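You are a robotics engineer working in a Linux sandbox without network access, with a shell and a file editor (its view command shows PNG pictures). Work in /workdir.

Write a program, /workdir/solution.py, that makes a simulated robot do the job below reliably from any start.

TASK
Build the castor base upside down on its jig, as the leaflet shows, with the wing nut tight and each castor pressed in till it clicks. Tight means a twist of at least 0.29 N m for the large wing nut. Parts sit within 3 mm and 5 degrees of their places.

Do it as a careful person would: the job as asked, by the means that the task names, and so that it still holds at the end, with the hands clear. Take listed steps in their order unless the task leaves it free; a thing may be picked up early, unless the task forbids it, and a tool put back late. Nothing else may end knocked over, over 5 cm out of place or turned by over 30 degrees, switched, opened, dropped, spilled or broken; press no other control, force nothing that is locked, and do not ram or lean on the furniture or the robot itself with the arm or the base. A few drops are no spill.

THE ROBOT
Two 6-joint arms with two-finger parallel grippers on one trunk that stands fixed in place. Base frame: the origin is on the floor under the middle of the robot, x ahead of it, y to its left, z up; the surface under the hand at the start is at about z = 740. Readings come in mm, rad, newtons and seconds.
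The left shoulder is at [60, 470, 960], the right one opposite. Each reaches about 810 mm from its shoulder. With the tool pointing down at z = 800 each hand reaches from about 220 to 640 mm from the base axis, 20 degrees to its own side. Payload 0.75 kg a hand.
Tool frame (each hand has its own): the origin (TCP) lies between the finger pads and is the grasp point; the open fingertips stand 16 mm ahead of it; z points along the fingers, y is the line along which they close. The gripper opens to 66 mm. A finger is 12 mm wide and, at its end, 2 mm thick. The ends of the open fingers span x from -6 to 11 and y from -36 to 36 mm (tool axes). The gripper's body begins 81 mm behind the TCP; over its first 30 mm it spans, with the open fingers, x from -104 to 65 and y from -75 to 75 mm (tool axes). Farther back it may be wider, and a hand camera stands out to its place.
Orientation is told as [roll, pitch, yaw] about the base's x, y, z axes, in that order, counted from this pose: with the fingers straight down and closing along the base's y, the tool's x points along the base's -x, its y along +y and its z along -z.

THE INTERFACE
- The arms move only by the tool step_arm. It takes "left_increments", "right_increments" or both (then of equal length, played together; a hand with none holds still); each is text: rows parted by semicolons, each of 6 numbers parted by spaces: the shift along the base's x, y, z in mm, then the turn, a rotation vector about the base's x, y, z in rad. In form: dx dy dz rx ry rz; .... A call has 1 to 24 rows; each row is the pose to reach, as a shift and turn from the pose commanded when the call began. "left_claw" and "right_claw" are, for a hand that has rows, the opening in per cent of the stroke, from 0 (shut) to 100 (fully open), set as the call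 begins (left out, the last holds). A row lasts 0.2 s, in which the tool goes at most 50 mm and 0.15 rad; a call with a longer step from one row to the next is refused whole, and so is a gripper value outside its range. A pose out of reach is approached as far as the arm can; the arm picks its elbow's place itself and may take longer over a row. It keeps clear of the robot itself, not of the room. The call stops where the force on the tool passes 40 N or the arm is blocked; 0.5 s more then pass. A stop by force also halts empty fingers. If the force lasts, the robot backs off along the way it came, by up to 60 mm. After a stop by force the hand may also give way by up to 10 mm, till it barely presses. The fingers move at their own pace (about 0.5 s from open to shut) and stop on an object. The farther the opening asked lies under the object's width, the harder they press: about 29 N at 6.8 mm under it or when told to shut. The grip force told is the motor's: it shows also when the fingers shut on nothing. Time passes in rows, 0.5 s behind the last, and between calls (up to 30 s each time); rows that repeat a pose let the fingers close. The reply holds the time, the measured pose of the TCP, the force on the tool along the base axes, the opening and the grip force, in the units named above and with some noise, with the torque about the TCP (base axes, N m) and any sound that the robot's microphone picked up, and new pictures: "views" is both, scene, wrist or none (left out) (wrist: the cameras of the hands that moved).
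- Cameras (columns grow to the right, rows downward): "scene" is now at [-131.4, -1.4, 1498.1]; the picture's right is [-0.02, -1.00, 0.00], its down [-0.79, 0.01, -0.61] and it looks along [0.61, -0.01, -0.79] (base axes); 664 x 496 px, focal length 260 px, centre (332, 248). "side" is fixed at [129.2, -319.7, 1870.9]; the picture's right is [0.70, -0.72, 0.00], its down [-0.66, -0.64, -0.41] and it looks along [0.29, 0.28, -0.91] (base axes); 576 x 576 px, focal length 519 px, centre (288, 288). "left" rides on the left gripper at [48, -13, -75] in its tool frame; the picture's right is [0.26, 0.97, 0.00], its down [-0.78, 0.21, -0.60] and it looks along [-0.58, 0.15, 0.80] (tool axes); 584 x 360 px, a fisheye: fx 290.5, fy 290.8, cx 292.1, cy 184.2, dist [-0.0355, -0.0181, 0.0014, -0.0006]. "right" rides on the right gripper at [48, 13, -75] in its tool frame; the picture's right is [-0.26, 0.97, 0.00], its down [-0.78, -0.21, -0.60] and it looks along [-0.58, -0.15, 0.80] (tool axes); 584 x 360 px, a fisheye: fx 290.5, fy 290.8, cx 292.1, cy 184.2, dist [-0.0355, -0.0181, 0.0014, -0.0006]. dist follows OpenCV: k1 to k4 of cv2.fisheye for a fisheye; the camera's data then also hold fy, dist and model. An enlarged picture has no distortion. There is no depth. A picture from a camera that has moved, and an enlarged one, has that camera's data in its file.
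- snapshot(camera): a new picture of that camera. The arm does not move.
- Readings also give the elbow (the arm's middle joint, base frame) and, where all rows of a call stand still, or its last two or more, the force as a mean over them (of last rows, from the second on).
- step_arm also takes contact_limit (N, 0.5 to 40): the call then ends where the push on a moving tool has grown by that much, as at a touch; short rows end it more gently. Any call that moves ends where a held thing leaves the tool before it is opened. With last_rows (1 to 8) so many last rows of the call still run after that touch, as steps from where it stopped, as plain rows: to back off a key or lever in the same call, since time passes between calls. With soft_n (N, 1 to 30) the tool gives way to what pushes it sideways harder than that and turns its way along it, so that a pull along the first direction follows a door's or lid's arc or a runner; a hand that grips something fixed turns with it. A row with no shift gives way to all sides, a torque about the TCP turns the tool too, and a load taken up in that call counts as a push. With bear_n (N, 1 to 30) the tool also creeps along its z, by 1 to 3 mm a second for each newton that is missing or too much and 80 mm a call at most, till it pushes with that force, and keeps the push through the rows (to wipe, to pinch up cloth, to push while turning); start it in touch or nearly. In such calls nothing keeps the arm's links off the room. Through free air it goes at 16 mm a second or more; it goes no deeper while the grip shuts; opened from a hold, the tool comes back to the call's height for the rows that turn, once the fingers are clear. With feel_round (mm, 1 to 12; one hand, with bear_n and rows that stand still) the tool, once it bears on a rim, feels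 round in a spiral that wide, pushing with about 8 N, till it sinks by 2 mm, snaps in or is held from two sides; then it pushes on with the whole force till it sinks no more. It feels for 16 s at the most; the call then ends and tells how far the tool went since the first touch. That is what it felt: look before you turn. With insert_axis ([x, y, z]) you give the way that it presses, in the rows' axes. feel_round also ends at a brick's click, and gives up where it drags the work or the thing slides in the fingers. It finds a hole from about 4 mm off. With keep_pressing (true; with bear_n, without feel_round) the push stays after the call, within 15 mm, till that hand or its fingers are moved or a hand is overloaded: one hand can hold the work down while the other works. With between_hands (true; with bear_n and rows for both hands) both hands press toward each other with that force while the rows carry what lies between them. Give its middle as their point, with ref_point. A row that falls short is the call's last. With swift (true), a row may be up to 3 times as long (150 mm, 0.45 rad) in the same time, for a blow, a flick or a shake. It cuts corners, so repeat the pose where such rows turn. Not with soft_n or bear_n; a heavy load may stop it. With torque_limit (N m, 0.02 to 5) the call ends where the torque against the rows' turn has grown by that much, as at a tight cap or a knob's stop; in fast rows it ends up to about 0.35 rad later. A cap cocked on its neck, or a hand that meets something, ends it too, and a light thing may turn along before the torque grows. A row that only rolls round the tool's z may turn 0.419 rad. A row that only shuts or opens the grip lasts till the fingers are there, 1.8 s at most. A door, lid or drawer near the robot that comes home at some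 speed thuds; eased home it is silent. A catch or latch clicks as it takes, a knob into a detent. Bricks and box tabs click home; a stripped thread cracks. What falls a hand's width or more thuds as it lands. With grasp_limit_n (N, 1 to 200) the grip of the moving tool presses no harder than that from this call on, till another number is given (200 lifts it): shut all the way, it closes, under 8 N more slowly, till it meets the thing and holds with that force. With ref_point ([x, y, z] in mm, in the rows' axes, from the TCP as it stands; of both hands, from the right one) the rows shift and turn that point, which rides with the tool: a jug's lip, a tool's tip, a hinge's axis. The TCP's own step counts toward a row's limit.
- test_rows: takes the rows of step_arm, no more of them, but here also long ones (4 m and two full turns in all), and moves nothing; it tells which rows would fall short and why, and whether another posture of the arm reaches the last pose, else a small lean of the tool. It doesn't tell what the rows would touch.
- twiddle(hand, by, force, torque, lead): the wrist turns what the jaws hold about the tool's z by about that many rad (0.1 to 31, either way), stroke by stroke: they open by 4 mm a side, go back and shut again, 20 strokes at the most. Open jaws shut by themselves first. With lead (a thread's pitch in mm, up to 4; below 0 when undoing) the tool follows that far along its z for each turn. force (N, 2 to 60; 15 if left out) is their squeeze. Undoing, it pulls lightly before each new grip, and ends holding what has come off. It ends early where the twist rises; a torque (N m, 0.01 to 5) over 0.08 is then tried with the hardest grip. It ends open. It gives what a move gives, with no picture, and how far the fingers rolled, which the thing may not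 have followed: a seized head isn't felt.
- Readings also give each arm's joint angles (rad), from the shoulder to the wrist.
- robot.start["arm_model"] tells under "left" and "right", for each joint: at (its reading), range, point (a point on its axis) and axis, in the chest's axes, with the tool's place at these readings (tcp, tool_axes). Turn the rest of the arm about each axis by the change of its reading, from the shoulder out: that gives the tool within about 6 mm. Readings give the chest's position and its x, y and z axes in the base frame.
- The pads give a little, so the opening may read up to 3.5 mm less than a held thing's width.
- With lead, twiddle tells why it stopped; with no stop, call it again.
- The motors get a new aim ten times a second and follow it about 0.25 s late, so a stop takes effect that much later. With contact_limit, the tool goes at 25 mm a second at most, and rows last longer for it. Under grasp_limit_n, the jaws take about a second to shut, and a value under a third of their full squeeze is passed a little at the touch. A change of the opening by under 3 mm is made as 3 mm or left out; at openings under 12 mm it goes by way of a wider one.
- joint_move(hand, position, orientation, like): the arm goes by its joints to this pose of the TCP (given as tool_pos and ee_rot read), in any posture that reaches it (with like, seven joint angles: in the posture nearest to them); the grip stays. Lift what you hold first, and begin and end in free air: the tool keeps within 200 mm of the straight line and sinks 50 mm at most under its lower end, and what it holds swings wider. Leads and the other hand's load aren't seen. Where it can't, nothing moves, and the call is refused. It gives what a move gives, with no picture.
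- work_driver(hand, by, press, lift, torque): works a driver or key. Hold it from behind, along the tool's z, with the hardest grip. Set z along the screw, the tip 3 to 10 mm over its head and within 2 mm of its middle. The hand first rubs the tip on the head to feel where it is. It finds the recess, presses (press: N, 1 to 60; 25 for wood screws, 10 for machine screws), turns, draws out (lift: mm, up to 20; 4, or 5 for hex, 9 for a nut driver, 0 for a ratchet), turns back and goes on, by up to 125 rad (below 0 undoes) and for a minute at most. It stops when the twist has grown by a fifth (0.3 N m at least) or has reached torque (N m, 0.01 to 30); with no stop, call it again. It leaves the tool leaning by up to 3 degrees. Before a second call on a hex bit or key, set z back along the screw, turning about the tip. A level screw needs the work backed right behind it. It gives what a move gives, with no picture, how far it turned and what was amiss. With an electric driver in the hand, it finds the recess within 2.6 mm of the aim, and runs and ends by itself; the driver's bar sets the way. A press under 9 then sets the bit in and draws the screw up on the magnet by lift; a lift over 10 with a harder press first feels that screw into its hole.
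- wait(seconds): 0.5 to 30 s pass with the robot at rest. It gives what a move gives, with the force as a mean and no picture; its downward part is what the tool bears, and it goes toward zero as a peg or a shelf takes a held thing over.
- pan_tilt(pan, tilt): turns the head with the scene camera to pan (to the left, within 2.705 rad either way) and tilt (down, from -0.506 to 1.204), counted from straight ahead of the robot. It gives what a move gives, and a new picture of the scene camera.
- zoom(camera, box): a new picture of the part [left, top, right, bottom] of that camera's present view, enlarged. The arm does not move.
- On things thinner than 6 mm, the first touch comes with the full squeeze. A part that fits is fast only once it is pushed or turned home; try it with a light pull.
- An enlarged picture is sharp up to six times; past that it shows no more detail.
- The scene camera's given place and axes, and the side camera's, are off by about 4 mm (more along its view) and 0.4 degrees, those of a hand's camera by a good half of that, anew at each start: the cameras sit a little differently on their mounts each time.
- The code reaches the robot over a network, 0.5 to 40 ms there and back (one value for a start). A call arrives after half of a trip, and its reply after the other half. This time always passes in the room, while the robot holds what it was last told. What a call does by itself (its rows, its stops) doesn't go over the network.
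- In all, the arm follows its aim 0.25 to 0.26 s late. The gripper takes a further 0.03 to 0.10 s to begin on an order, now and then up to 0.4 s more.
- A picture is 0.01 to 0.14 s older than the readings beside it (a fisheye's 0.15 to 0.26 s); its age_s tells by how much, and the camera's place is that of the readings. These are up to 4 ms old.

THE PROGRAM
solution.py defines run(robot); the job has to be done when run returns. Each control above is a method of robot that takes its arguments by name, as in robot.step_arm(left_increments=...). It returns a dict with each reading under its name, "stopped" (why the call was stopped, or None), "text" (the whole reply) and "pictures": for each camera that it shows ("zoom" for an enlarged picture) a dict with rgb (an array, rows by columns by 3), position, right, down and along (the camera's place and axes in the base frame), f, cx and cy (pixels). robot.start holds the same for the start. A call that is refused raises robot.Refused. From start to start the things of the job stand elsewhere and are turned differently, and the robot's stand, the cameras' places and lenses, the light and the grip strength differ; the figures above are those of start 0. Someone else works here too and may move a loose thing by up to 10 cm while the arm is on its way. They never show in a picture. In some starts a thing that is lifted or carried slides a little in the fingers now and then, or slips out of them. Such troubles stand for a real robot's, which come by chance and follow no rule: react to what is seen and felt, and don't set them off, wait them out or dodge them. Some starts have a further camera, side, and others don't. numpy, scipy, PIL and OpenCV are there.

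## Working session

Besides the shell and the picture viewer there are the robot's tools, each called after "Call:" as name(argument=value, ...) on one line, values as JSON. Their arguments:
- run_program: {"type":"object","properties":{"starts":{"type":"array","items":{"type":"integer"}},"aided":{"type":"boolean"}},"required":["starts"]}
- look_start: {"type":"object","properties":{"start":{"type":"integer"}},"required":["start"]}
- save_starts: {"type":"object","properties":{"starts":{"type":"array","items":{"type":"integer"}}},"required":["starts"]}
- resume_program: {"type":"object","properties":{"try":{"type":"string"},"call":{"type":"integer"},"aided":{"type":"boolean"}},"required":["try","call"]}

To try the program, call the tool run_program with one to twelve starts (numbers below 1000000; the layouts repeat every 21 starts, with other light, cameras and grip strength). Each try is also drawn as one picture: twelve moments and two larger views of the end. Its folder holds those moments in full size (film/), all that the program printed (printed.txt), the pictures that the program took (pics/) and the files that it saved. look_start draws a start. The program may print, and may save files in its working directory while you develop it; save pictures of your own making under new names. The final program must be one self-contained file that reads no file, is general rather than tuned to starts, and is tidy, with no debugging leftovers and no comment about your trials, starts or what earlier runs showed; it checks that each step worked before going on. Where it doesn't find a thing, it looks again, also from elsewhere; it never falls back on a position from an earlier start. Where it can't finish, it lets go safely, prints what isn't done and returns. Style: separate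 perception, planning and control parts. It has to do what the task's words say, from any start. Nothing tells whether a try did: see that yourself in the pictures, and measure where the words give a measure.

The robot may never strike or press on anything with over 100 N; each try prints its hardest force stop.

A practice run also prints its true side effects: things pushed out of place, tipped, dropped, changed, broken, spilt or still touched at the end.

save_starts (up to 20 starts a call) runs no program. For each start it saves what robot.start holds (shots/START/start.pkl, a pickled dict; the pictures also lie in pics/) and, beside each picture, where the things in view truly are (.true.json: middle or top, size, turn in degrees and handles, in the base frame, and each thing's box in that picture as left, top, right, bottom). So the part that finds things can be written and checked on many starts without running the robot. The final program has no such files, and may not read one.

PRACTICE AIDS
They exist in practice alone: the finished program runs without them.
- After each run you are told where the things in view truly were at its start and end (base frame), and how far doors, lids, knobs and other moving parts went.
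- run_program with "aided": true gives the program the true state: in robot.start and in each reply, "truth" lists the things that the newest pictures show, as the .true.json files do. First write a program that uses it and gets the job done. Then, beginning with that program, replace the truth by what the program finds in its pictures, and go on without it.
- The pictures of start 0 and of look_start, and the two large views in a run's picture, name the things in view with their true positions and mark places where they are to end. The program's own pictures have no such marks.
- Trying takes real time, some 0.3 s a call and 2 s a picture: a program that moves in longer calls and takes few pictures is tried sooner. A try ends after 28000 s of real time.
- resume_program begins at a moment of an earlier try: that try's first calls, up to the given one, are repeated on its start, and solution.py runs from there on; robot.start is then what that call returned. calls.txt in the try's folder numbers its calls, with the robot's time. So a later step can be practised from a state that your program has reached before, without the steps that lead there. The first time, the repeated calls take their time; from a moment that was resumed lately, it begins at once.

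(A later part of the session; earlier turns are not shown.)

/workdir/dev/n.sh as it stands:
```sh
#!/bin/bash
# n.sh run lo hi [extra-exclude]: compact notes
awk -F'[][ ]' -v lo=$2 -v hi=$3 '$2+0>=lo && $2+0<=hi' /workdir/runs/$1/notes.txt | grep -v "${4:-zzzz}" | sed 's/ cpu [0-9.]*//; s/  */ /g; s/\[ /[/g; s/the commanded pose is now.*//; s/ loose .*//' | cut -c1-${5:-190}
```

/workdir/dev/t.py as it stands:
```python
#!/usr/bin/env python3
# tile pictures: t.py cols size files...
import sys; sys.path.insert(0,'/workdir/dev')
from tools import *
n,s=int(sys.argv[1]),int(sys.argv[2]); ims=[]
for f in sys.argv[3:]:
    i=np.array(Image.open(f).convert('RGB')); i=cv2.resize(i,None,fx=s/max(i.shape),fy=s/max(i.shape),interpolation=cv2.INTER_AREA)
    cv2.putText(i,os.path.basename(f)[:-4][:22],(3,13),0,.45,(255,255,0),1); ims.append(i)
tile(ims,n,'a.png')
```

Call:
run_program(starts=[47,34,39,24])

```text
start 47: the program ran to its end; ended at 194 s after 186 calls; force stops 0; side effects: sb leg4 is still touched; picture: runs/035_start47/film.png
truly, at the start (base frame, mm): stool leg middle [348.0, 243.0, 760.0], turned -99.0 degrees; castor bush middle [356.0, -135.0, 752.0], turned -81.0 degrees; stool leg middle [433.0, 398.0, 760.0], turned 85.0 degrees; castor bush middle [315.0, -353.0, 752.0], turned 121.0 degrees; stool leg middle [508.0, 337.0, 760.0], turned 84.0 degrees; castor bush middle [712.0, -389.0, 752.0], turned -27.0 degrees; stool leg middle [709.0, 304.0, 760.0], turned 98.0 degrees; castor bush middle [310.0, -206.0, 752.0], turned -169.0 degrees; stool leg middle [617.0, 354.0, 760.0], turned -86.0 degrees; castor bush middle [472.0, -330.0, 764.0], turned 97.0 degrees; clamp disc middle [764.0, -290.0, 748.0], turned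 16.0 degrees; clamp washer middle [380.0, -250.0, 763.0], turned -90.0 degrees; stool castor middle [643.0, -243.0, 761.0], turned 4.0 degrees; stool castor middle [322.0, -445.0, 761.0], turned 145.0 degrees; stool castor middle [629.0, -485.0, 761.0], turned 84.0 degrees; stool castor middle [435.0, -489.0, 761.0], turned -73.0 degrees
truly, at the end (base frame, mm): stool leg middle [348.0, 243.0, 760.0], turned -99.0 degrees; castor bush middle [356.0, -135.0, 752.0], turned -81.0 degrees; stool leg middle [444.0, -47.0, 782.0], turned -150.0 degrees; castor bush middle [315.0, -353.0, 752.0], turned 121.0 degrees; stool leg middle [582.0, -102.0, 782.0], turned -74.0 degrees; castor bush middle [712.0, -389.0, 752.0], turned -27.0 degrees; stool leg middle [709.0, 304.0, 760.0], turned 98.0 degrees; castor bush middle [310.0, -206.0, 752.0], turned -169.0 degrees; stool leg middle [454.0, 95.0, 821.0], turned 140.0 degrees; castor bush middle [472.0, -330.0, 764.0], turned 97.0 degrees; clamp disc middle [764.0, -290.0, 748.0], turned 16.0 degrees; clamp washer middle [380.0, -250.0, 763.0], turned -90.0 degrees; stool castor middle [643.0, -243.0, 761.0], turned 4.0 degrees; stool castor middle [322.0, -445.0, 761.0], turned 145.0 degrees; stool castor middle [629.0, -485.0, 761.0], turned 84.0 degrees; stool castor middle [435.0, -489.0, 761.0], turned -73.0 degrees
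Trying again: a move of the left arm is out of reach.
Trying again: the left arm has no free way to where it is needed.
Trying again: the left arm has no free way to where it is needed.
Trying again: the left arm has no free way to where it is needed.
Trying again: the left arm has no free way to where it is needed.
Trying again: the left arm has no free way to where it is needed.
Trying again: the left arm has no free way to where it is needed.
Trying again: the left arm has no free way to where it is needed.
Not done: 3 x leg not fitted; 1 x clamp disc not fitted; 1 x washer not fitted; 1 x wing nut not fitted; 5 x bush not fitted; 5 x castor not fitted; wing nut not tight.

start 34: the program ran to its end; ended at 1290 s after 1174 calls; force stops 0; side effects: none; picture: runs/035_start34/film.png
truly, at the start (base frame, mm): stool leg middle [325.0, 244.0, 760.0], turned 94.0 degrees; castor bush middle [594.0, -236.0, 752.0], turned -46.0 degrees; stool leg middle [407.0, 320.0, 760.0], turned 92.0 degrees; castor bush middle [334.0, -176.0, 752.0], turned -80.0 degrees; stool leg middle [498.0, 343.0, 760.0], turned 85.0 degrees; castor bush middle [726.0, -467.0, 752.0], turned -83.0 degrees; stool leg middle [572.0, 382.0, 760.0], turned 93.0 degrees; castor bush middle [328.0, -331.0, 752.0], turned 38.0 degrees; stool leg middle [698.0, 371.0, 760.0], turned 133.0 degrees; castor bush middle [680.0, -510.0, 752.0], turned 150.0 degrees; clamp disc middle [714.0, -295.0, 748.0], turned -65.0 degrees; clamp washer middle [380.0, -250.0, 763.0], turned -90.0 degrees; stool castor middle [435.0, -498.0, 761.0], turned -131.0 degrees; stool castor middle [755.0, -367.0, 761.0], turned 48.0 degrees; stool castor middle [606.0, -517.0, 761.0],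 turned -163.0 degrees; stool castor middle [693.0, -347.0, 761.0], turned -70.0 degrees
truly, at the end (base frame, mm): stool leg middle [571.0, -106.0, 782.0], turned -80.0 degrees; castor bush middle [743.0, -13.0, 790.0], turned 98.0 degrees; stool leg middle [671.0, -2.0, 782.0], turned -8.0 degrees; castor bush middle [583.0, -177.0, 790.0], turned -35.0 degrees; stool leg middle [603.0, 125.0, 782.0], turned 64.0 degrees; castor bush middle [636.0, 189.0, 790.0], turned -146.0 degrees; stool leg middle [458.0, 96.0, 782.0], turned 139.0 degrees; castor bush middle [378.0, -77.0, 790.0], turned 27.0 degrees; stool leg middle [442.0, -43.0, 782.0], turned -152.0 degrees; castor bush middle [403.0, 143.0, 790.0], turned 150.0 degrees; clamp disc middle [550.0, 15.0, 810.0], turned 45.0 degrees; clamp washer middle [550.0, 15.0, 819.0], turned 21.0 degrees; stool castor middle [572.0, -170.0, 810.0], turned 146.0 degrees; stool castor middle [735.0, -1.0, 810.0], turned 126.0 degrees; stool castor middle [631.0, 203.0, 810.0], turned 109.0 degrees; stool castor middle [415.0, 136.0, 810.0], turned -28.0 degrees
Trying again: the fingers did not close on the washer as planned.
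The castor base is built.

start 39: the program ran to its end; ended at 1149 s after 996 calls; force stops 0; side effects: none; picture: runs/035_start39/film.png
truly, at the start (base frame, mm): stool leg middle [353.0, 192.0, 760.0], turned -80.0 degrees; castor bush middle [658.0, -382.0, 752.0], turned 154.0 degrees; stool leg middle [394.0, 400.0, 760.0], turned -74.0 degrees; castor bush middle [726.0, -456.0, 752.0], turned -127.0 degrees; stool leg middle [496.0, 298.0, 760.0], turned 101.0 degrees; castor bush middle [438.0, -327.0, 752.0], turned 59.0 degrees; stool leg middle [595.0, 295.0, 760.0], turned 97.0 degrees; castor bush middle [653.0, -526.0, 752.0], turned -53.0 degrees; stool leg middle [735.0, 336.0, 760.0], turned 52.0 degrees; castor bush middle [624.0, -311.0, 752.0], turned 176.0 degrees; clamp disc middle [745.0, -325.0, 748.0], turned -92.0 degrees; clamp washer middle [380.0, -300.0, 763.0], turned -90.0 degrees; stool castor middle [576.0, -535.0, 761.0], turned 156.0 degrees; stool castor middle [310.0, -215.0, 761.0], turned 28.0 degrees; stool castor middle [336.0, -431.0, 761.0], turned -156.0 degrees; stool castor middle [418.0, -533.0, 761.0], turned 72.0 degrees
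truly, at the end (base frame, mm): stool leg middle [461.0, 49.0, 782.0], turned 136.0 degrees; castor bush middle [409.0, 99.0, 790.0], turned 21.0 degrees; stool leg middle [577.0, -154.0, 782.0], turned -78.0 degrees; castor bush middle [385.0, -137.0, 790.0], turned 175.0 degrees; stool leg middle [672.0, -50.0, 782.0], turned -8.0 degrees; castor bush middle [744.0, -59.0, 790.0], turned -157.0 degrees; stool leg middle [602.0, 76.0, 782.0], turned 64.0 degrees; castor bush middle [634.0, 142.0, 790.0], turned -146.0 degrees; stool leg middle [446.0, -99.0, 782.0], turned -148.0 degrees; castor bush middle [593.0, -225.0, 790.0], turned -48.0 degrees; clamp disc middle [550.0, -35.0, 810.0], turned 56.0 degrees; clamp washer middle [550.0, -35.0, 819.0], turned 176.0 degrees; stool castor middle [730.0, -61.0, 810.0], turned -171.0 degrees; stool castor middle [398.0, -141.0, 810.0], turned -13.0 degrees; stool castor middle [581.0, -218.0, 810.0], turned 148.0 degrees; stool castor middle [396.0, 105.0, 810.0], turned 152.0 degrees
The castor base is built.

start 24: the program ran to its end; ended at 1317 s after 1170 calls; force stops 0; side effects: none; picture: runs/035_start24/film.png
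truly, at the start (base frame, mm): stool leg middle [343.0, 250.0, 760.0], turned -71.0 degrees; castor bush middle [397.0, -242.0, 752.0], turned -103.0 degrees; stool leg middle [439.0, 300.0, 760.0], turned 93.0 degrees; castor bush middle [475.0, -278.0, 752.0], turned 119.0 degrees; stool leg middle [504.0, 278.0, 760.0], turned 90.0 degrees; castor bush middle [449.0, -526.0, 752.0], turned 12.0 degrees; stool leg middle [564.0, 323.0, 760.0], turned 90.0 degrees; castor bush middle [315.0, -177.0, 752.0], turned 115.0 degrees; stool leg middle [675.0, 298.0, 760.0], turned 108.0 degrees; castor bush middle [470.0, -367.0, 764.0], turned 170.0 degrees; clamp disc middle [731.0, -325.0, 748.0], turned -86.0 degrees; clamp washer middle [380.0, -300.0, 763.0], turned -90.0 degrees; stool castor middle [333.0, -257.0, 761.0], turned -40.0 degrees; stool castor middle [423.0, -91.0, 773.0], turned -105.0 degrees; stool castor middle [688.0, -393.0, 761.0], turned 4.0 degrees; stool castor middle [456.0, -403.0, 761.0], turned 55.0 degrees
truly, at the end (base frame, mm): stool leg middle [455.0, 44.0, 782.0], turned 140.0 degrees; castor bush middle [400.0, 90.0, 790.0], turned -130.0 degrees; stool leg middle [598.0, 77.0, 782.0], turned 66.0 degrees; castor bush middle [386.0, -142.0, 790.0], turned -17.0 degrees; stool leg middle [577.0, -155.0, 782.0], turned -78.0 degrees; castor bush middle [744.0, -54.0, 790.0], turned 114.0 degrees; stool leg middle [672.0, -47.0, 782.0], turned -6.0 degrees; castor bush middle [628.0, 143.0, 790.0], turned -46.0 degrees; stool leg middle [447.0, -102.0, 782.0], turned -146.0 degrees; castor bush middle [592.0, -226.0, 790.0], turned -48.0 degrees; clamp disc middle [549.0, -35.0, 810.0], turned 49.0 degrees; clamp washer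 middle [549.0, -35.0, 819.0], turned 9.0 degrees; stool castor middle [582.0, -216.0, 810.0], turned 134.0 degrees; stool castor middle [639.0, 152.0, 810.0], turned 35.0 degrees; stool castor middle [730.0, -56.0, 810.0], turned -169.0 degrees; stool castor middle [387.0, 96.0, 810.0], turned 155.0 degrees
Trying again: the left arm stopped: stopped in row 4 (left hand): the held thing left the tool; the commanded pose is now the measured one.
Trying again: the fingers did not close on the washer as planned.
Trying again: the right arm stopped: stopped in row 10 (right hand): the held thing left the tool; the commanded pose is now the measured one.
The castor base is built.
```

```bash
cd /workdir; dev/n.sh 035_start47 100 200 "zzz" 230 | tail -70
```

```text
[100 106s] sync left moved [-1.3 2.1 0.2 0.1 0.4 -0.4] bias was [0.1 0.1 0.5 -0. -0.4 0.1] miss [-2.8 -0.4 0.8 0. 0.2 -0. ] strength 14.0 res 7.0 True
[102 107s] refine leg s0.80 n297 d[1.4 0.5 0.4 -0.4 0.6 -0.4] 
[102 107s] seated_slot None
[108 112s] grasp 13 tilt 7 q [0.25 0.47 1.95 0.18 0.73 -1.52] miss [-0.2 1. 0.2 0.1 -0.2 0.3] width 34.0 of 34.6 F [-0.7 0.7 -0.6]
[109 114s] lift [-0.4 -1.3 32.1 -0.6 -0.1 0.2] res 5.77
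[111 117s] sync left moved [1.5 -1.2 0.9 -0.3 -0.3 0. ] bias was [0.1 0.1 0.5 0.1 0. -0.1] miss [-1. -0.1 -3.6 0.2 0.3 -0.1] strength 14.0 res 1.4 True
[113 118s] find_load leg s0.79 n221 d[0.1 -0.2 -0.7 -0.1 -0. -0. ] 
[113 118s] find_support hub s0.77 n199 d[-0.1 0.2 0.4 -0.1 -0. -1.3] 
[113 118s] look miss [-1.8 -1.2 49.5] rot [0.2 0.2 1.2] F [4.6 -3.1 -1.9] w 34.0 m 161
[117 120s] find_load leg s0.80 n224 d[-0. -0.1 -0. -0. 0. -0. ] 
[117 120s] find_support hub s0.74 n221 d[-0.1 0.3 0.1 0.1 0. 0.1] 
[117 120s] look miss [0.2 -0.5 44.4] rot [0.1 -0.2 -0. ] F [2. -1.7 -0.7] w 34.0 m 165
[123 124s] find_load leg s0.81 n224 d[0. -0. -0.1 -0.1 -0. -0. ] 
[123 124s] find_support hub s0.75 n227 d[-0. -0.1 -0.3 0. -0. -0. ] 
[123 124s] look miss [-0.1 1.1 45.6] rot [0.4 -0.1 0.1] F [-6.7 4.6 -3. ] w 34.0 m 166
[129 128s] find_load leg s0.80 n224 d[-0. -0. -0. -0.1 -0. -0. ] 
[129 128s] find_support hub s0.74 n237 d[0.2 0.1 0.3 -0.1 0. -0.1] 
[129 128s] look miss [-0.6 0.2 41.7] rot [0.1 -0.2 0.2] F [4.7 -4.2 -0.5] w 34.0 m 171
[131 129s] find_load leg s0.81 n225 d[0. -0. -0.1 -0. -0. 0. ] 
[131 129s] find_support hub s0.73 n260 d[0. 0.2 -0.1 0. -0. 0.1] 
[131 129s] look miss [-1.1 0.6 27.5] rot [-0.1 -0. 0. ] F [1.6 -1.6 0. ] w 34.0 m 167
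[132 131s] release [473.7 107.5 762.4] off [0.3 -0.7 -0. -0.3 -0.2 -0. ] tilt 7 q [0.72 1. 0.84 0.02 1.21 -0.17] F [-3.4 2.6 11.4]
[136 135s] find_released leg s0.83 n275 d[0.1 -0.5 0.7 -0.2 -0.1 -0.1] 
[136 135s] seated_slot hub s0.79 n577 d[0.3 -0.2 0.6 -0. 0.1 -0.1] 1
[136 135s] FITTED leg 1
[136 135s] TURN 114
[138 141s] sync left moved [-1.1 1. -1.2 -0.2 0.1 0. ] bias was [0.4 0.2 -0.1 -0.1 0.1 0.4] miss [1.2 -0.4 -0.4 -0. 0.2 -0. ] strength 14.0 res 9.8 True
[140 146s] sync right moved [1.1 -1.3 -0.6 -0.4 0. -0. ] bias was [0.2 -0.1 0.3 -0.1 -0.1 0.1] miss [-2.5 -0.3 -0.3 -0.4 -0. 0.2] strength 14.0 res 3.9 True
[147 155s] find_leg leg s0.79 n504 d[-0.8 -0.9 1. 0. -0.1 0.3] 
[147 155s] turned 85.3 -> 141.5
[147 155s] MOVE left leg [617.7 348.4 761.2] cost 0.1 
[149 160s] sync right moved [-0.9 -1. -1.1 -0. 0.1 0. ] bias was [0.1 -0.1 0.3 0.1 -0. 0.1] miss [-0.1 -0. 2.5 -0.2 -0.4 0.2] strength 14.0 res 9.9 True
[151 164s] sync left moved [3.8 0.2 3.4 0. -0.8 -0. ] bias was [-0. -0.2 0.4 0.1 0.1 -0.2] miss [-0.6 1. 1.7 0. 0.2 -0.3] strength 14.0 res 3.1 True
[153 165s] refine leg s0.82 n285 d[2. -1.9 -0.1 -0.6 0.4 -0.8] 
[153 165s] seated_slot None
[160 172s] grasp 13 tilt 7 q [0.17 1. 0.89 -0.14 1.29 1.88] miss [-3.4 0.2 -3.7 0. 0.6 -0.1] width 34.0 of 34.6 F [0.1 -0.2 0.3]
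[161 173s] lift [1. 0.4 33.4 0.1 -0. -0.2] res 1.68
[163 178s] sync left moved [1.6 -0.5 7.3 0.1 -0.1 -0. ] bias was [-0. -0.2 0.4 -0.1 -0.1 0.1] miss [-0.9 -1.8 6.3 -0.1 -0.2 0.1] strength 14.0 res 1.5 True
[165 179s] find_load leg s0.81 n229 d[3.5 -3.4 -6.5 -5.1 -5.5 0. ] 
[165 179s] find_support hub s0.76 n143 d[-0.3 0.4 0.5 -0. -0.1 -1.5] 
[165 179s] look miss [2.1 -5.7 64.3] rot [-5.4 -5.6 1.6] F [-6. 5.4 -2.8] w 34.0 m 145
[172 184s] find_load leg s0.79 n233 d[0.3 -0.4 -0.9 -0.8 -0.8 0.1] 
[172 184s] find_support hub s0.69 n270 d[0.3 -0.1 0. -0.1 0. -0.1] 
[172 184s] look miss [0.7 0.3 45.5] rot [-0.4 -0.9 0.2] F [-2.3 1.2 -1.9] w 34.0 m 176
[178 188s] find_load leg s0.79 n232 d[0.1 -0. -0.1 0. -0. 0. ] 
[178 188s] find_support hub s0.70 n251 d[-0.5 0.2 -0. -0. 0. 0.1] 
[178 188s] look miss [1.8 -1. 51.2] rot [-0.7 -1.1 0.2] F [-4.2 3.8 -0.4] w 34.0 m 167
[184 192s] find_load leg s0.80 n233 d[0.2 -0.2 -0.4 -0.4 -0.4 0. ] 
[184 192s] find_support hub s0.68 n287 d[0.9 -0.4 -0.1 -0.1 -0. 0. ] 
[184 192s] look miss [-1.7 1.4 40.4] rot [-0.5 -0.6 0.2] F [-1.6 2.6 -3.1] w 34.0 m 173
[184 192s] TROUBLE Trouble a move of the left arm is out of reach ['fit_one', 'carry_out', '_', 'carry_out', 'seat', 'enter', 'line', 'trace']
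[186 194s] TROUBLE Trouble the left arm has no free way to where it is needed ['recover', 'put_down', 'travel']
[186 194s] TROUBLE Trouble the left arm has no free way to where it is needed ['recover', 'put_down', 'travel']
[186 194s] TROUBLE Trouble the left arm has no free way to where it is needed ['recover', 'put_down', 'travel']
[186 194s] TROUBLE Trouble the left arm has no free way to where it is needed ['recover', 'put_down', 'travel']
[186 194s] TROUBLE Trouble the left arm has no free way to where it is needed ['recover', 'put_down', 'travel']
[186 194s] TROUBLE Trouble the left arm has no free way to where it is needed ['recover', 'put_down', 'travel']
[186 194s] TROUBLE Trouble the left arm has no free way to where it is needed ['recover', 'put_down', 'travel']
[186 194s] END
```

View /workdir/runs/035_start47/film.png

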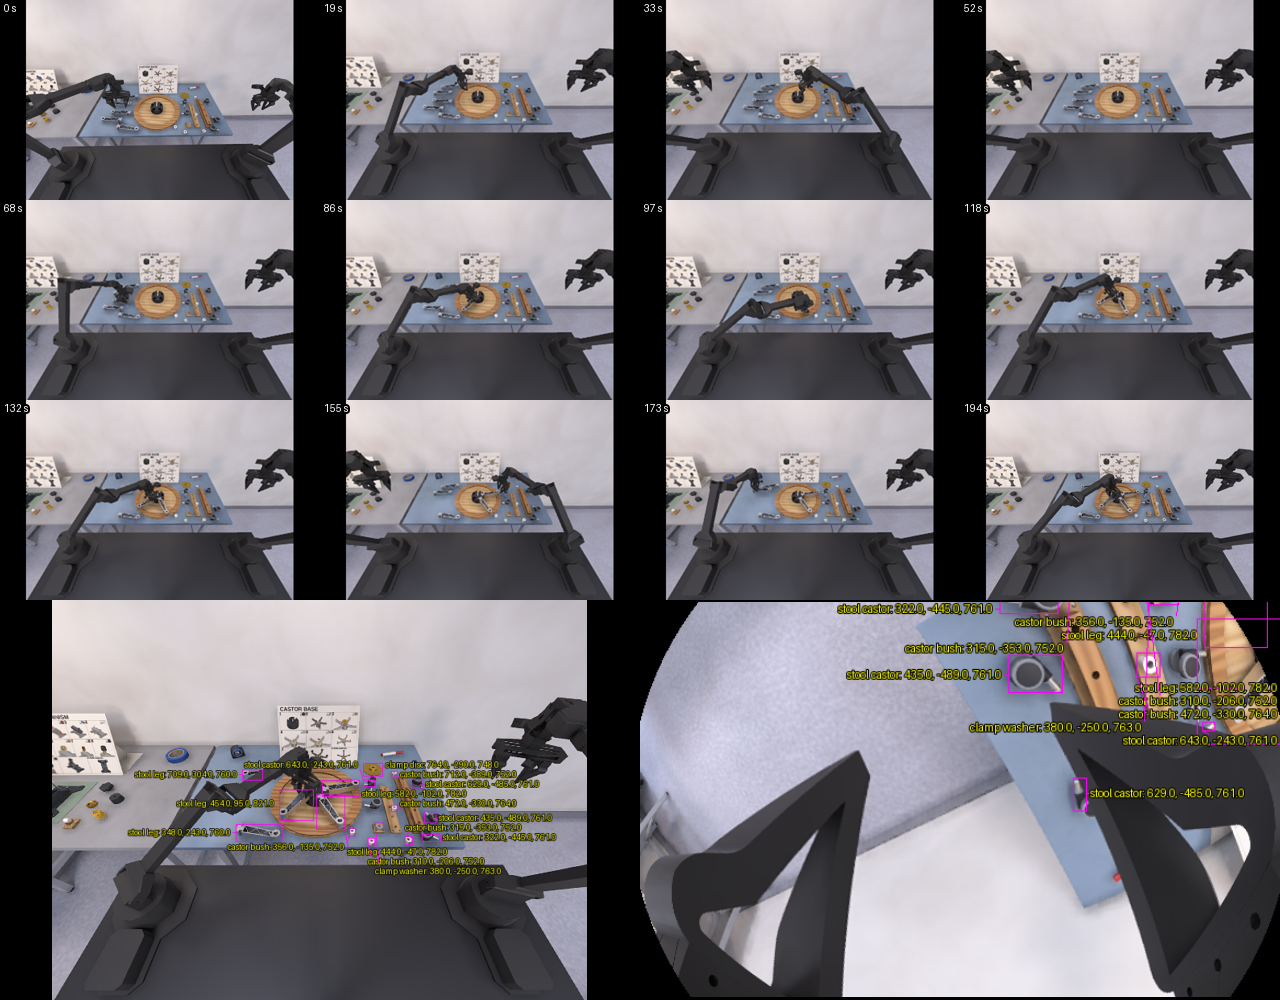

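```bash
cd /workdir && for r in 34 39 24; do echo == $r; grep -c "slide" runs/035_start$r/notes.txt; awk '/MOVE/{m=$0; n=0; s=0} /look miss/{n++} / slide/{s++} /FITTED/{printf "%s:%d/%d ", $4, n, s} END{print ""}' runs/035_start$r/notes.txt; grep "TROUBLE\|STOP\|LOST\|REFUSED\|confirm\|lift.*res [-0]\|strength 13" runs/035_start$r/notes.txt | sed 's/  */ /g' | cut -c1-200; done
```

```text
== 34
2
leg:5/0 leg:4/0 leg:4/0 leg:3/0 leg:10/1 clamp:4/0 washer:4/0 wing:3/0 bush:3/0 bush:5/0 bush:3/0 bush:5/1 bush:4/0 castor:4/0 castor:4/0 castor:3/0 castor:5/0 castor:5/0 
[262 308s] refine leg LOST s0.00 n0 d[0. 0. 0. 0. 0. 0.] cpu 0.2
[262 308s] TROUBLE Mislaid the leg is not where it was ['fit_one', 'carry_out', '_', 'carry_out', 'sight']
[289 330s] lift [ 3.8 -1.7 38.4 -0.6 -1.1 0.3] res 0.85
[372 420s] lift [-1. 0.5 33.1 0.9 -0.1 -0.5] res 0.47
[406 456s] TROUBLE Trouble the fingers did not close on the washer as planned ['fit_one', 'carry_out', '_', 'carry_out', '_', 'grasp']
[531 589s] STOP stopped in row 15 (left hand): the held thing left the tool; the commanded pose is now the measured one
[560 632s] STOP stopped in row 13 (left hand): the held thing left the tool; the commanded pose is now the measured one
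[570 650s] STOP stopped in row 13 (left hand): the held thing left the tool; the commanded pose is now the measured one
[571 650s] STOP stopped (left hand): the held thing left the tool; the commanded pose is now the measured one
[580 665s] STOP stopped in row 13 (left hand): the held thing left the tool; the commanded pose is now the measured one
== 39
1
leg:3/0 leg:5/0 leg:4/0 leg:5/1 leg:5/0 clamp:3/0 washer:3/0 wing:5/0 bush:3/0 bush:3/0 bush:3/0 bush:3/0 bush:3/0 castor:3/0 castor:5/0 castor:3/0 castor:3/0 castor:3/0 
[251 300s] lift [ 1.1 -1.4 34.4 -0. -0.4 -0.4] res 0.52
[329 393s] lift [ 0.8 -0.2 34.1 -0.8 4. -0.1] res -0.56
[462 554s] STOP stopped in row 13 (right hand): the held thing left the tool; the commanded pose is now the measured one
== 24
6
leg:3/0 leg:4/0 leg:4/0 leg:11/4 leg:10/1 clamp:3/0 washer:3/0 wing:4/0 bush:4/0 bush:3/0 bush:5/1 bush:3/0 bush:3/0 castor:4/0 castor:4/0 castor:3/0 castor:4/0 castor:3/0 
[175 207s] STOP stopped in row 4 (left hand): the held thing left the tool; the commanded pose is now the measured one
[175 207s] TROUBLE Stopped the left arm stopped: stopped in row 4 (left hand): the held thing left the tool; the commanded pose is now the measured one ['fit_one', 'carry_out', '_', 'carry_out', '_', 
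[322 365s] lift [-0.2 -2.8 34.6 -1.1 0.5 0.5] res 0.79
[378 417s] lift [-2.1 2.1 27.3 0.1 4.7 0.9] res -0.36
[408 451s] TROUBLE Trouble the fingers did not close on the washer as planned ['fit_one', 'carry_out', '_', 'carry_out', '_', 'grasp']
[439 480s] STOP stopped in row 10 (right hand): the held thing left the tool; the commanded pose is now the measured one
[439 480s] TROUBLE Stopped the right arm stopped: stopped in row 10 (right hand): the held thing left the tool; the commanded pose is now the measured one ['fit_one', 'carry_out', '_', 'carry_out', 's
[534 579s] STOP stopped in row 11 (right hand): the held thing left the tool; the commanded pose is now the measured one
[552 606s] STOP stopped in row 13 (right hand): the held thing left the tool; the commanded pose is now the measured one
[563 623s] STOP stopped in row 12 (right hand): the held thing left the tool; the commanded pose is now the measured one
[640 704s] STOP stopped in row 1 (right hand): the held thing left the tool; the commanded pose is now the measured one
```

```bash
cd /workdir && python3 - <<'EOF'
import re,numpy as np
np.set_printoptions(precision=1,suppress=True,linewidth=200)
R=[]
for r in (34,39,24,47):
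    for l in open(f'runs/035_start{r}/notes.txt'):
        if ' sync ' in l and 'miss' in l:
            v=[np.array(x.split(),float) for x in re.findall(r'\[([-\d. ]+)\]',l)]
            R.append(np.r_[v[0],v[2],v[1]])
R=np.array(R); print(len(R))
print('before',np.sqrt(((R[:,6:12]-R[:,:6])**2).mean(0)),'after',np.sqrt((R[:,6:12]**2).mean(0)),'max moved',abs(R[:,:6]).max(0),'mean before',(R[:,6:12]-R[:,:6]).mean(0),'after',R[:,6:12].mean(0),'bias',R[:,12:].mean(0),R[:,12:].std(0))
EOF
```

```text
247
before [2.2 1.7 2.5 0.3 0.3 0.3] after [1.5 1.2 2.6 0.3 0.3 0.2] max moved [5.9 4.3 7.8 0.6 0.8 1.8] mean before [-1.   0.2 -0.3 -0.   0.1  0. ] after [-0.8  0.1 -0.2 -0.   0.1  0. ] bias [ 0.   0.1  0.1  0.  -0.  -0. ] [0.1 0.2 0.2 0.2 0.2 0.2]
```

```bash
cd /workdir && dev/n.sh 035_start34 395 450 "sync\|find_support" 200; echo; dev/n.sh 035_start24 398 490 "sync\|find_support" 200
```

```text
[397 444s] find_released clamp disc s0.72 n309 d[0.4 0.9 0.7 0.1 -0.1 0. ] 
[397 444s] seated_slot hub s0.77 n222 d[0.6 -0.5 0. 0.1 -0.1 0.4] 0
[397 444s] FITTED clamp disc 0
[397 444s] MOVE right washer [376.5 -251.4 763.1] cost 4.5 
[401 450s] refine washer s0.78 n105 d[0.2 0.5 -0.1 0.8 1.1 0. ] 
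[401 450s] seated_slot None
[406 456s] grasp 236 tilt 32 q [0.39 0.64 1.73 0.45 1.14 -2.47] miss [-2.4 1.1 -2.5 -0.2 -0.3 0.1] width 8.8 of 30.0 F [-3.3 -3.4 5.1]
[406 456s] TROUBLE Trouble the fingers did not close on the washer as planned ['fit_one', 'carry_out', '_', 'carry_out', '_', 'grasp']
[424 466s] overview turned -88.8 fitted 6 missing {}
[424 466s] MOVE right washer [376.7 -251. 763. ] cost 4.5 
[428 474s] refine washer s0.80 n95 d[-1. 1. -0.1 -0.9 1.5 0. ] 
[428 474s] seated_slot None
[434 480s] grasp 410 tilt 33 q [0.53 0.82 1.4 0.12 1.46 0.26] miss [-1.6 0.6 0.7 -0.1 0.2 -0.1] width 27.9 of 30.0 F [-1.3 -0.7 0.5]
[435 481s] lift [1. 0.8 32.1 0. 0. 0. ] res 4.78
[440 491s] find_load washer s0.77 n76 d[0.1 0.2 1. -0.3 1.3 0. ] 
[440 491s] look miss [1.5 0.5 32.9] rot [0.3 -0.2 -0.1] F [-5.2 -6.6 0. ] w 27.9 m 141
[447 496s] find_load washer s0.83 n75 d[-0. -0.1 0.2 -0.7 1.1 -0. ] 
[447 496s] look miss [-0.3 -1.4 14.6] rot [-0.4 0.7 0.1] F [-3.5 -4.7 0. ] w 27.9 m 132

[401 445s] refine washer s0.80 n105 d[1.4 0.2 1. -0.2 0.9 0. ] 
[401 445s] seated_slot None
[408 451s] grasp 260 tilt 24 q [0.3 0.55 1.84 0.38 1.05 -2.52] miss [-3.3 1.9 -2.1 -0.1 0.3 1. ] width 8.8 of 30.0 F [-1.2 -1.2 0.5]
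[408 451s] TROUBLE Trouble the fingers did not close on the washer as planned ['fit_one', 'carry_out', '_', 'carry_out', '_', 'grasp']
[426 461s] overview turned -105.1 fitted 6 missing {}
[426 461s] MOVE right washer [379.2 -300.6 764.1] cost 3.1 
[430 468s] refine washer s0.85 n81 d[-1.1 0.5 0.6 0.2 -0.1 -0. ] 
[430 468s] seated_slot None
[437 475s] grasp 263 tilt 25 q [0.34 0.61 1.75 0.28 1.15 0.46] miss [0.5 0. -0.3 0.3 -0.7 -0.2] width 27.7 of 30.0 F [-1.7 -1. -0.3]
[438 476s] lift [-0.5 0.8 30.4 0.2 0.3 0. ] res 6.02
[439 480s] STOP stopped in row 10 (right hand): the held thing left the tool; 
[439 480s] TROUBLE Stopped the right arm stopped: stopped in row 10 (right hand): the held thing left the tool; 
[454 485s] overview turned -105.1 fitted 6 missing {}
[454 485s] MOVE right washer [456. -159.8 753.1] cost 7.7 
[458 496s] refine washer s0.71 n84 d[0. -0.1 0.7 0.5 0.4 0. ] 
[458 496s] seated_slot None
[464 502s] grasp 246 tilt 25 q [0.61 0.6 1.81 0.36 0.33 -0.57] miss [-0.7 -0.4 -0. -0.3 0.5 0.4] width 27.9 of 30.0 F [-0.6 -0.3 -0.5]
[465 504s] lift [1.8 -0.4 29.6 -0.4 -0. -0.6] res 5.55
[469 509s] find_load washer s0.77 n103 d[1.6 1.2 0.1 -0. -0.4 0. ] 
[469 509s] look miss [-0.9 2.8 24.5] rot [-0.1 -0.4 0.4] F [-4.8 -3.8 -1.1] w 27.9 m 101
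[475 513s] find_load washer s0.73 n105 d[0.8 0.4 -0.6 0.8 -1.4 -0. ] 
[475 513s] look miss [0.3 0.4 12.7] rot [-0. -0.5 0.1] F [4.6 4.4 -0.2] w 27.9 m 123
[477 514s] find_load washer s0.78 n95 d[0.2 0.2 -0.4 0.1 -0.2 -0. ] 
[477 514s] look miss [-0.3 0. 2.5] rot [0. 0. 0.1] F [-6.9 -5.5 -0.2] w 27.9 m 145
[478 515s] release [548.9 -35.9 818.1] off [-0. 0.2 6.6 0.1 0.2 0.2] tilt 24 q [0.71 0.94 0.84 0.06 0.94 -0.07] F [5.2 4.7 -2.4]
[482 518s] find_released washer s0.76 n105 d[-0.5 0.4 0.8 0.3 -0.4 -0. ] 
[482 518s] seated_slot hub s0.70 n172 d[-0.2 -0.8 0.6 -0. 0.1 0. ] 0
[482 518s] FITTED washer 0
[482 518s] MOVE right wing nut [372.9 -548. 752.3] cost 1.4 
[486 524s] refine wing nut s0.74 n194 d[1.1 1.7 1.1 -0.7 -0.9 0.5] 
[486 524s] seated_slot None
```

```bash
cd /workdir && dev/n.sh 035_start24 160 370 "sync\|find_support\|find_load" 170
```

```text
[160 188s] find_leg leg s0.81 n523 d[-1.8 -0.1 0.9 -0. -0.3 0. ] 
[160 188s] turned 71.5 -> 113.9
[160 188s] MOVE left leg [562.2 323.2 761.1] cost 1.0 
[166 198s] refine leg s0.80 n356 d[0.8 -0.1 -0.6 -0.5 0.5 -0.5] 
[166 198s] seated_slot None
[174 205s] grasp 37 tilt 14 q [0.21 0.82 1.27 0.33 1.02 -1.45] miss [-1. -0.4 -0.6 -0.2 -0.4 -0.1] width 31.9 of 32.6 F [1.2 0.3 1.1]
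[175 207s] STOP stopped in row 4 (left hand): the held thing left the tool; 
[175 207s] TROUBLE Stopped the left arm stopped: stopped in row 4 (left hand): the held thing left the tool; 
[192 214s] overview turned 113.3 fitted 2 missing {}
[192 214s] MOVE left leg [560.7 315.6 760.9] cost 1.2 
[196 222s] refine leg s0.79 n390 d[1.6 -0.5 -0.4 -0.8 -0.8 -0.6] 
[196 222s] seated_slot None
[202 228s] grasp 17 tilt 21 q [0.23 0.83 1.29 0.5 0.98 -1.58] miss [-0.7 0.1 -0.7 0.2 -0.3 0. ] width 34.0 of 34.6 F [0.1 0.4 0.3]
[203 230s] lift [2.7 -1.8 35.3 -0.5 -0.5 0.8] res 2.66
[207 234s] look miss [-0.4 -3.1 58.8] rot [-0.9 0.4 2. ] F [1.4 -1.3 -0.5] w 34.0 m 113
[214 238s] look miss [0.4 -1.3 43.9] rot [-0.3 -0.2 -0.7] F [2.8 -1.6 -2. ] w 34.0 m 135
[218 241s] look miss [-0.3 0.1 43.7] rot [-0.2 0.3 -0. ] F [1.1 -1.3 -1.9] w 34.0 m 137
[220 243s] look miss [-0.2 0.5 30.9] rot [0.1 0.2 0.2] F [0.1 -0.5 0.3] w 34.0 m 158
[221 245s] release [502.1 79.4 761.9] off [0.6 0. 0.1 -0. 0.2 -0.1] tilt 21 q [0.68 0.97 0.92 0.26 0.93 -0.55] F [-7.1 5.7 8.4]
[225 248s] find_released leg s0.81 n380 d[0.6 0.4 1.3 0.2 -0.3 -0.1] 
[225 248s] seated_slot hub s0.72 n644 d[0. 0.4 0.6 -0.1 -0. -0.3] 0
[225 248s] FITTED leg 0
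[225 248s] TURN 132
[237 270s] find_leg leg s0.81 n523 d[1.4 -1.2 1. -0. -0.1 1.3] 
[237 270s] turned 104.1 -> -143.9
[237 270s] MOVE left leg [501.6 277.8 761.8] cost 0.4 
[243 281s] refine leg s0.78 n391 d[2.1 0.2 -1.2 -0.5 -0.6 -0.4] 
[243 281s] seated_slot None
[250 287s] grasp 17 tilt 22 q [0.33 0.7 1.55 0.55 0.81 -1.51] miss [-0.2 0.2 -0.1 0.5 -0.6 -0. ] width 34.0 of 34.6 F [0. 0.6 -0.6]
[251 289s] lift [1.9 -1.7 33.5 -0.3 0.1 0.6] res 3.59
[255 293s] look miss [1.6 0.5 56.3] rot [-0.6 -0.1 1.2] F [-4.6 4. -2. ] w 34.0 m 118
[262 298s] look miss [0.2 0.9 44.4] rot [-0.1 0.2 -0.3] F [-2.6 2.6 -1.6] w 34.0 m 137
[268 302s] look miss [-0.2 -0.9 45.1] rot [-0.2 -0.3 0.1] F [0.3 -0.8 -0.8] w 34.0 m 135
[273 305s] look miss [-0.5 0.2 44.7] rot [-0.1 -0.3 -0.1] F [-0.7 1.3 -1.3] w 34.0 m 137
[275 307s] look miss [-0.6 -0.9 37.8] rot [-0.5 -0.5 0.2] F [-9.6 9.1 10.1] w 34.0 m 147
[275 307s] slide
[277 309s] look miss [-0.6 -0.7 37.6] rot [-0.5 -0.3 0.1] F [-3.1 4.2 2.3] w 34.0 m 148
[277 309s] slide
[279 312s] look miss [-0.5 -0.6 37.5] rot [-0.1 -0.3 0. ] F [-4.5 5.9 9.6] w 34.0 m 149
[286 316s] look miss [0.3 0.3 43.6] rot [-0.3 -0.2 -0.1] F [-1.2 1.4 -2. ] w 34.0 m 139
[288 318s] look miss [1.1 0.5 38.5] rot [-0.7 -0.8 0.1] F [-14.2 13.9 9.8] w 34.0 m 147
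[288 318s] slide
[290 320s] look miss [0.4 -0.5 38.7] rot [-0.9 -1.3 -0.1] F [-4.6 4.3 -1.9] w 34.0 m 149
[290 320s] slide
[292 323s] look miss [-0.5 0.2 29.2] rot [0.1 0.2 0.1] F [4.7 -6.2 -3.4] w 34.0 m 166
[293 325s] release [450.8 38.1 762.6] off [-0.5 -0.6 -0.5 -0.3 -0. 0. ] tilt 18 q [0.82 0.97 0.9 -0.02 0.97 0.27] F [-5.3 4.9 12.4]
[297 329s] find_released leg s0.82 n376 d[0. 0.1 0.1 1. -1.1 0.2] 
[297 329s] seated_slot hub s0.74 n628 d[-0.3 -0.2 0.4 0.1 -0. 0.6] 4
[297 329s] FITTED leg 4
[297 329s] TURN 42
[309 348s] find_leg leg s0.81 n523 d[-0.5 -0.7 0.9 -0. -0.2 0.1] 
[309 348s] turned 41.9 -> -102.5
[309 348s] MOVE left leg [672.3 297.6 762.5] cost 4.2 
[315 357s] refine leg s0.74 n442 d[2.2 0.4 -2.3 -0.5 0. -0.3] 
[315 357s] seated_slot None
[321 363s] grasp 43 tilt 35 q [0.11 1.2 0.63 0.68 1.12 -1.32] miss [0.7 -0.1 -0.2 0.2 -0.6 0.4] width 31.9 of 32.6 F [-5.4 0.2 -0.3]
[322 365s] lift [-0.2 -2.8 34.6 -1.1 0.5 0.5] res 0.79
[326 370s] look miss [1.2 -0.3 57.6] rot [-0.4 -0. -1.3] F [-1.9 0.8 -2.8] w 31.9 m 120
[331 374s] look miss [-1.7 -1.4 44.5] rot [0. 0. 2.8] F [-1.4 1.6 -1.7] w 31.9 m 141
[337 378s] look miss [-0.2 -0.9 43.3] rot [-0.2 0.1 -1.2] F [0.7 -1. -2.3] w 31.9 m 142
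[343 382s] look miss [1.5 0.5 43.2] rot [-0.1 0.6 -3.5] F [-0.2 0.6 -1.5] w 31.9 m 141
[345 383s] look miss [3.4 -0.9 41.9] rot [-7.2 -2.5 3.4] F [-1.4 2.7 4.9] w 31.9 m 155
[345 383s] slide
[347 386s] look miss [1.1 -5.2 41.5] rot [-3.1 -1.5 1.6] F [4.1 -4. -0.6] w 31.9 m 160
[352 389s] look miss [0.6 -0.1 44.3] rot [0.1 -0.1 0.5] F [0.8 0.1 -0.7] w 31.9 m 161
[358 393s] look miss [0.1 -0.6 44.9] rot [0.1 -0.1 0.7] F [1. -0.7 -1.8] w 31.9 m 160
[361 395s] look miss [0.3 -0.2 44.8] rot [0.4 -0.5 -0. ] F [1.4 -0.9 -1. ] w 31.9 m 160
[363 396s] look miss [-1.1 1. 29.3] rot [-0.1 -0.1 -0.6] F [-0.5 1. 1.1] w 31.9 m 176
[364 398s] release [505.7 79. 762. ] off [0.4 0.9 -0.1 -0.2 -0.1 -0.5] tilt 25 q [0.64 0.85 1.18 0.38 0.75 -0.71] F [-10.5 10.3 10.6]
[368 402s] find_released leg s0.79 n427 d[0.3 1.1 1. -0. -0.4 -0.5] 
[368 402s] seated_slot hub s0.68 n587 d[-0.3 -0.1 0.9 -0.2 0.1 -0.6] 3
[368 402s] FITTED leg 3
[368 402s] MOVE right clamp disc [730.2 -326.5 747.8] cost 4.3 
```

```bash
cd /workdir/dev && export OMP_NUM_THREADS=1; cat l1.py | head -20; python3 l1.py 035_start34 399 407 right; python3 l1.py 035_start24 400 409 right;  python3 m_joint.py 035_start34 401 407; python3 m_joint.py 035_start24 401 409; grep -n "PAD\b\|TIP\b" ../src/11_parts.py ../src/10_shape.py | head; grep -n "def peg_board" -A16 ../src/11_parts.py
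```

```text
# l1.py run lo hi side : calls with commanded last row and readings
import pickle,sys,numpy as np
np.set_printoptions(precision=2,suppress=True,linewidth=220)
L=pickle.load(open('/workdir/runs/%s/log.pkl'%sys.argv[1],'rb')); lo,hi=int(sys.argv[2]),int(sys.argv[3]); s=sys.argv[4]
for e in L:
    if lo<=e.get('n',-1)<=hi and e['name']!='zoom':
        r=e['reply']; a=e['args']; rows=a.get(s+'_increments','').split(';')
        print(e['n'],e['name'][:5],'/'.join(e['where'][-4:-1]),len(rows),'claw',a.get(s+'_claw') and round(a.get(s+'_claw')),'pos',np.round(r[s+'_tool_pos']),'q',np.array(r[s+'_joint angles'])[[0,1,3,4,5,6]],'F',np.round(r[s+'_ft_force']),'w',r[s+'_grip_width'],(r['stopped'] or '')[:50])
        if '-r' in sys.argv:
            for x in rows: print('      ',np.array(x.split(),float))
399 joint look_from/travel/_ 1 claw None pos [ 411. -278.  826.] q [ 0.32  0.57  1.63  0.38  1.29 -2.44] F [-5. -2. -0.] w 48.3 
400 step_ sight/look_from/travel 2 claw None pos [ 412. -278.  827.] q [ 0.32  0.57  1.63  0.38  1.29 -2.44] F [-5. -0. -0.] w 48.3 
402 step_ reach/travel/follow 2 claw 73 pos [ 377. -256.  794.] q [ 0.39  0.59  1.74  0.44  1.17 -2.44] F [ 0. -0.  2.] w 48.3 
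403 step_ reach/settle/follow 1 claw None pos [ 378. -254.  796.] q [ 0.39  0.59  1.73  0.44  1.18 -2.45] F [-4. -1.  0.] w 48.3 
404 step_ line/trace/follow 3 claw None pos [ 378. -252.  774.] q [ 0.39  0.64  1.74  0.46  1.13 -2.47] F [ 0. -0.  1.] w 48.3 
405 step_ reach/settle/follow 1 claw None pos [ 378. -252.  775.] q [ 0.39  0.64  1.73  0.46  1.14 -2.47] F [-2. -1.  0.] w 48.3 
406 step_ _/grasp/grip 2 claw 0.0 pos [ 381. -254.  778.] q [ 0.39  0.64  1.72  0.45  1.15 -2.47] F [-3. -3.  5.] w 8.8 
407 step_ recover/relax/follow 1 claw None pos [ 381. -254.  778.] q [ 0.39  0.64  1.72  0.45  1.15 -2.47] F [-2. -1.  2.] w 8.8 
400 step_ sight/look_from/travel 2 claw None pos [ 405. -328.  832.] q [ 0.2   0.43  1.85  0.41  1.12 -2.37] F [ 0. -1. -0.] w 48.1 
402 step_ reach/travel/follow 3 claw 73 pos [ 380. -300.  802.] q [ 0.31  0.5   1.85  0.37  1.1  -2.5 ] F [-3. -2.  1.] w 48.1 
403 step_ reach/settle/follow 1 claw None pos [ 381. -300.  802.] q [ 0.31  0.5   1.84  0.37  1.11 -2.51] F [-4. -1.  0.] w 48.1 
404 step_ reach/settle/follow 1 claw None pos [ 383. -300.  803.] q [ 0.31  0.5   1.84  0.37  1.1  -2.5 ] F [ 3.  1. -3.] w 48.1 
405 step_ line/trace/follow 3 claw None pos [ 381. -302.  782.] q [ 0.31  0.55  1.84  0.37  1.06 -2.52] F [-2. -1.  1.] w 48.1 
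406 step_ reach/settle/follow 1 claw None pos [ 384. -300.  781.] q [ 0.3   0.55  1.84  0.38  1.05 -2.53] F [ 1.  1. -0.] w 48.1 
407 step_ reach/settle/follow 1 claw None pos [ 383. -301.  782.] q [ 0.3   0.55  1.84  0.38  1.06 -2.54] F [-1.  1.  0.] w 48.1 
408 step_ _/grasp/grip 2 claw 0.0 pos [ 386. -303.  784.] q [ 0.3   0.55  1.84  0.38  1.05 -2.52] F [-1. -1.  0.] w 8.8 
409 step_ recover/relax/follow 1 claw None pos [ 386. -303.  784.] q [ 0.3   0.55  1.84  0.38  1.05 -2.52] F [1. 0. 1.] w 8.8 
402 trave da [ 4.06  1.51  6.75  3.75 -6.83 -0.89] dq [ 3.90  1.22  6.36  3.24 -6.69 -0.07] e [ 0.26 -0.23 -0.16  0.52 -0.01 -0.20]
403 settl da [ 0.09 -0.33 -1.12  0.11  0.55 -0.06] dq [ 0.08  0.12 -0.59  0.17  0.37 -0.41] e [ 0.27 -0.69 -0.70  0.46  0.17  0.16]
404 trace da [ 0.08  3.12  0.95  0.64 -3.17 -1.35] dq [ 0.09  2.79  0.23  1.01 -2.81 -1.18] e [ 0.26 -0.36  0.02  0.09 -0.19 -0.01]
405 settl da [-0.04 -0.33 -1.01 -0.41  0.72  0.07] dq [-0.03 -0.02 -0.23 -0.16  0.31 -0.05] e [ 0.25 -0.67 -0.76 -0.15  0.22  0.11]
406 grasp da [ 0.00  0.00  0.00  0.00  0.00  0.00] dq [-0.29 -0.19 -0.35 -0.21  0.41  0.05] e [ 0.54 -0.48 -0.41  0.06 -0.19  0.06]
407 relax da [-0.32 -0.27  0.02 -0.01  0.16  0.03] dq [ 0.02  0.02 -0.08 -0.10  0.11  0.08] e [ 0.21 -0.78 -0.32  0.15 -0.15  0.01]
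402 trave da [ 6.17  4.89 -0.71 -2.64 -0.51 -8.12] dq [ 6.31  4.36 -0.02 -2.05 -0.81 -8.02] e [-0.01 -0.07 -0.94 -0.18  0.11 -0.25]
403 settl da [-0.14 -0.35 -0.30 -0.12  0.44 -0.08] dq [ 0.07  0.16 -0.32 -0.24  0.23 -0.25] e [-0.22 -0.57 -0.92 -0.07  0.32 -0.07]
404 settl da [-0.05 -1.21  0.25  0.05 -0.54  0.32] dq [-0.05 -0.24 -0.04 -0.08 -0.29  0.29] e [-0.22 -1.55 -0.63  0.06  0.07 -0.04]
405 trace da [-0.03  4.46  0.47  0.72 -2.81 -1.57] dq [-0.00  3.04  0.08  0.21 -2.31 -1.10] e [-0.24 -0.13 -0.24  0.57 -0.43 -0.51]
406 settl da [-0.07 -0.35 -0.12  0.29 -0.17 -0.21] dq [-0.08  0.04 -0.02  0.68 -0.63 -0.51] e [-0.23 -0.52 -0.34  0.18  0.04 -0.21]
407 settl da [-0.07 -0.16 -0.07 -0.20  0.49  0.23] dq [-0.15  0.04 -0.04 -0.02  0.37 -0.22] e [-0.16 -0.71 -0.37  0.01  0.16  0.25]
408 grasp da [ 0.00  0.00  0.00  0.00  0.00  0.00] dq [-0.36 -0.41  0.01 -0.04 -0.30  0.81] e [ 0.20 -0.30 -0.38  0.05  0.45 -0.56]
409 relax da [-0.32 -0.27 -0.05  0.04 -0.34  0.50] dq [ 0.00  0.01  0.00  0.00 -0.01 -0.01] e [-0.11 -0.58 -0.43  0.09  0.12 -0.06]
../src/11_parts.py:48:PAD = np.array([3.8, 0.0, 12.0])            # where the fingers bear on a thing, in the tool's frame
../src/11_parts.py:49:TIP = np.array([3.8, 0.0, 16.2])
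170:def peg_board_shape():
171-    board = Shape(4.0, "peg board")
172-    board.board(135.4, 21.85, 0, 11.7)
173-    for k in range(-2, 3):
174-        board.ring(4.6, 21.4, base=shift(55.2 * k, 0, 0))
175-        board.drum(4.6, 11.7, 21.4, shift(55.2 * k, 0, 0), sides=8)
176-    return board
177-
178-
179-def rack_shape():
180-    rack = Shape(4.0, "rack")
181-    rack.board(165.6, 28, 0, 11.5)
182-    rack.board(150.8, 16, 11.5, 35)
183-    for k in range(-2, 3):
184-        rack.ring(5.6, 35, outward=-1, base=shift(66.3 * k, 0, 0))
185-    return rack
186-
```

```bash
cd /workdir && python3 dev/t.py 2 700 runs/035_start34/s/0401.jpg runs/035_start24/s/0401.jpg runs/035_start34/s/0440.jpg runs/035_start24/s/0477.jpg
```

```text
(no output)
```

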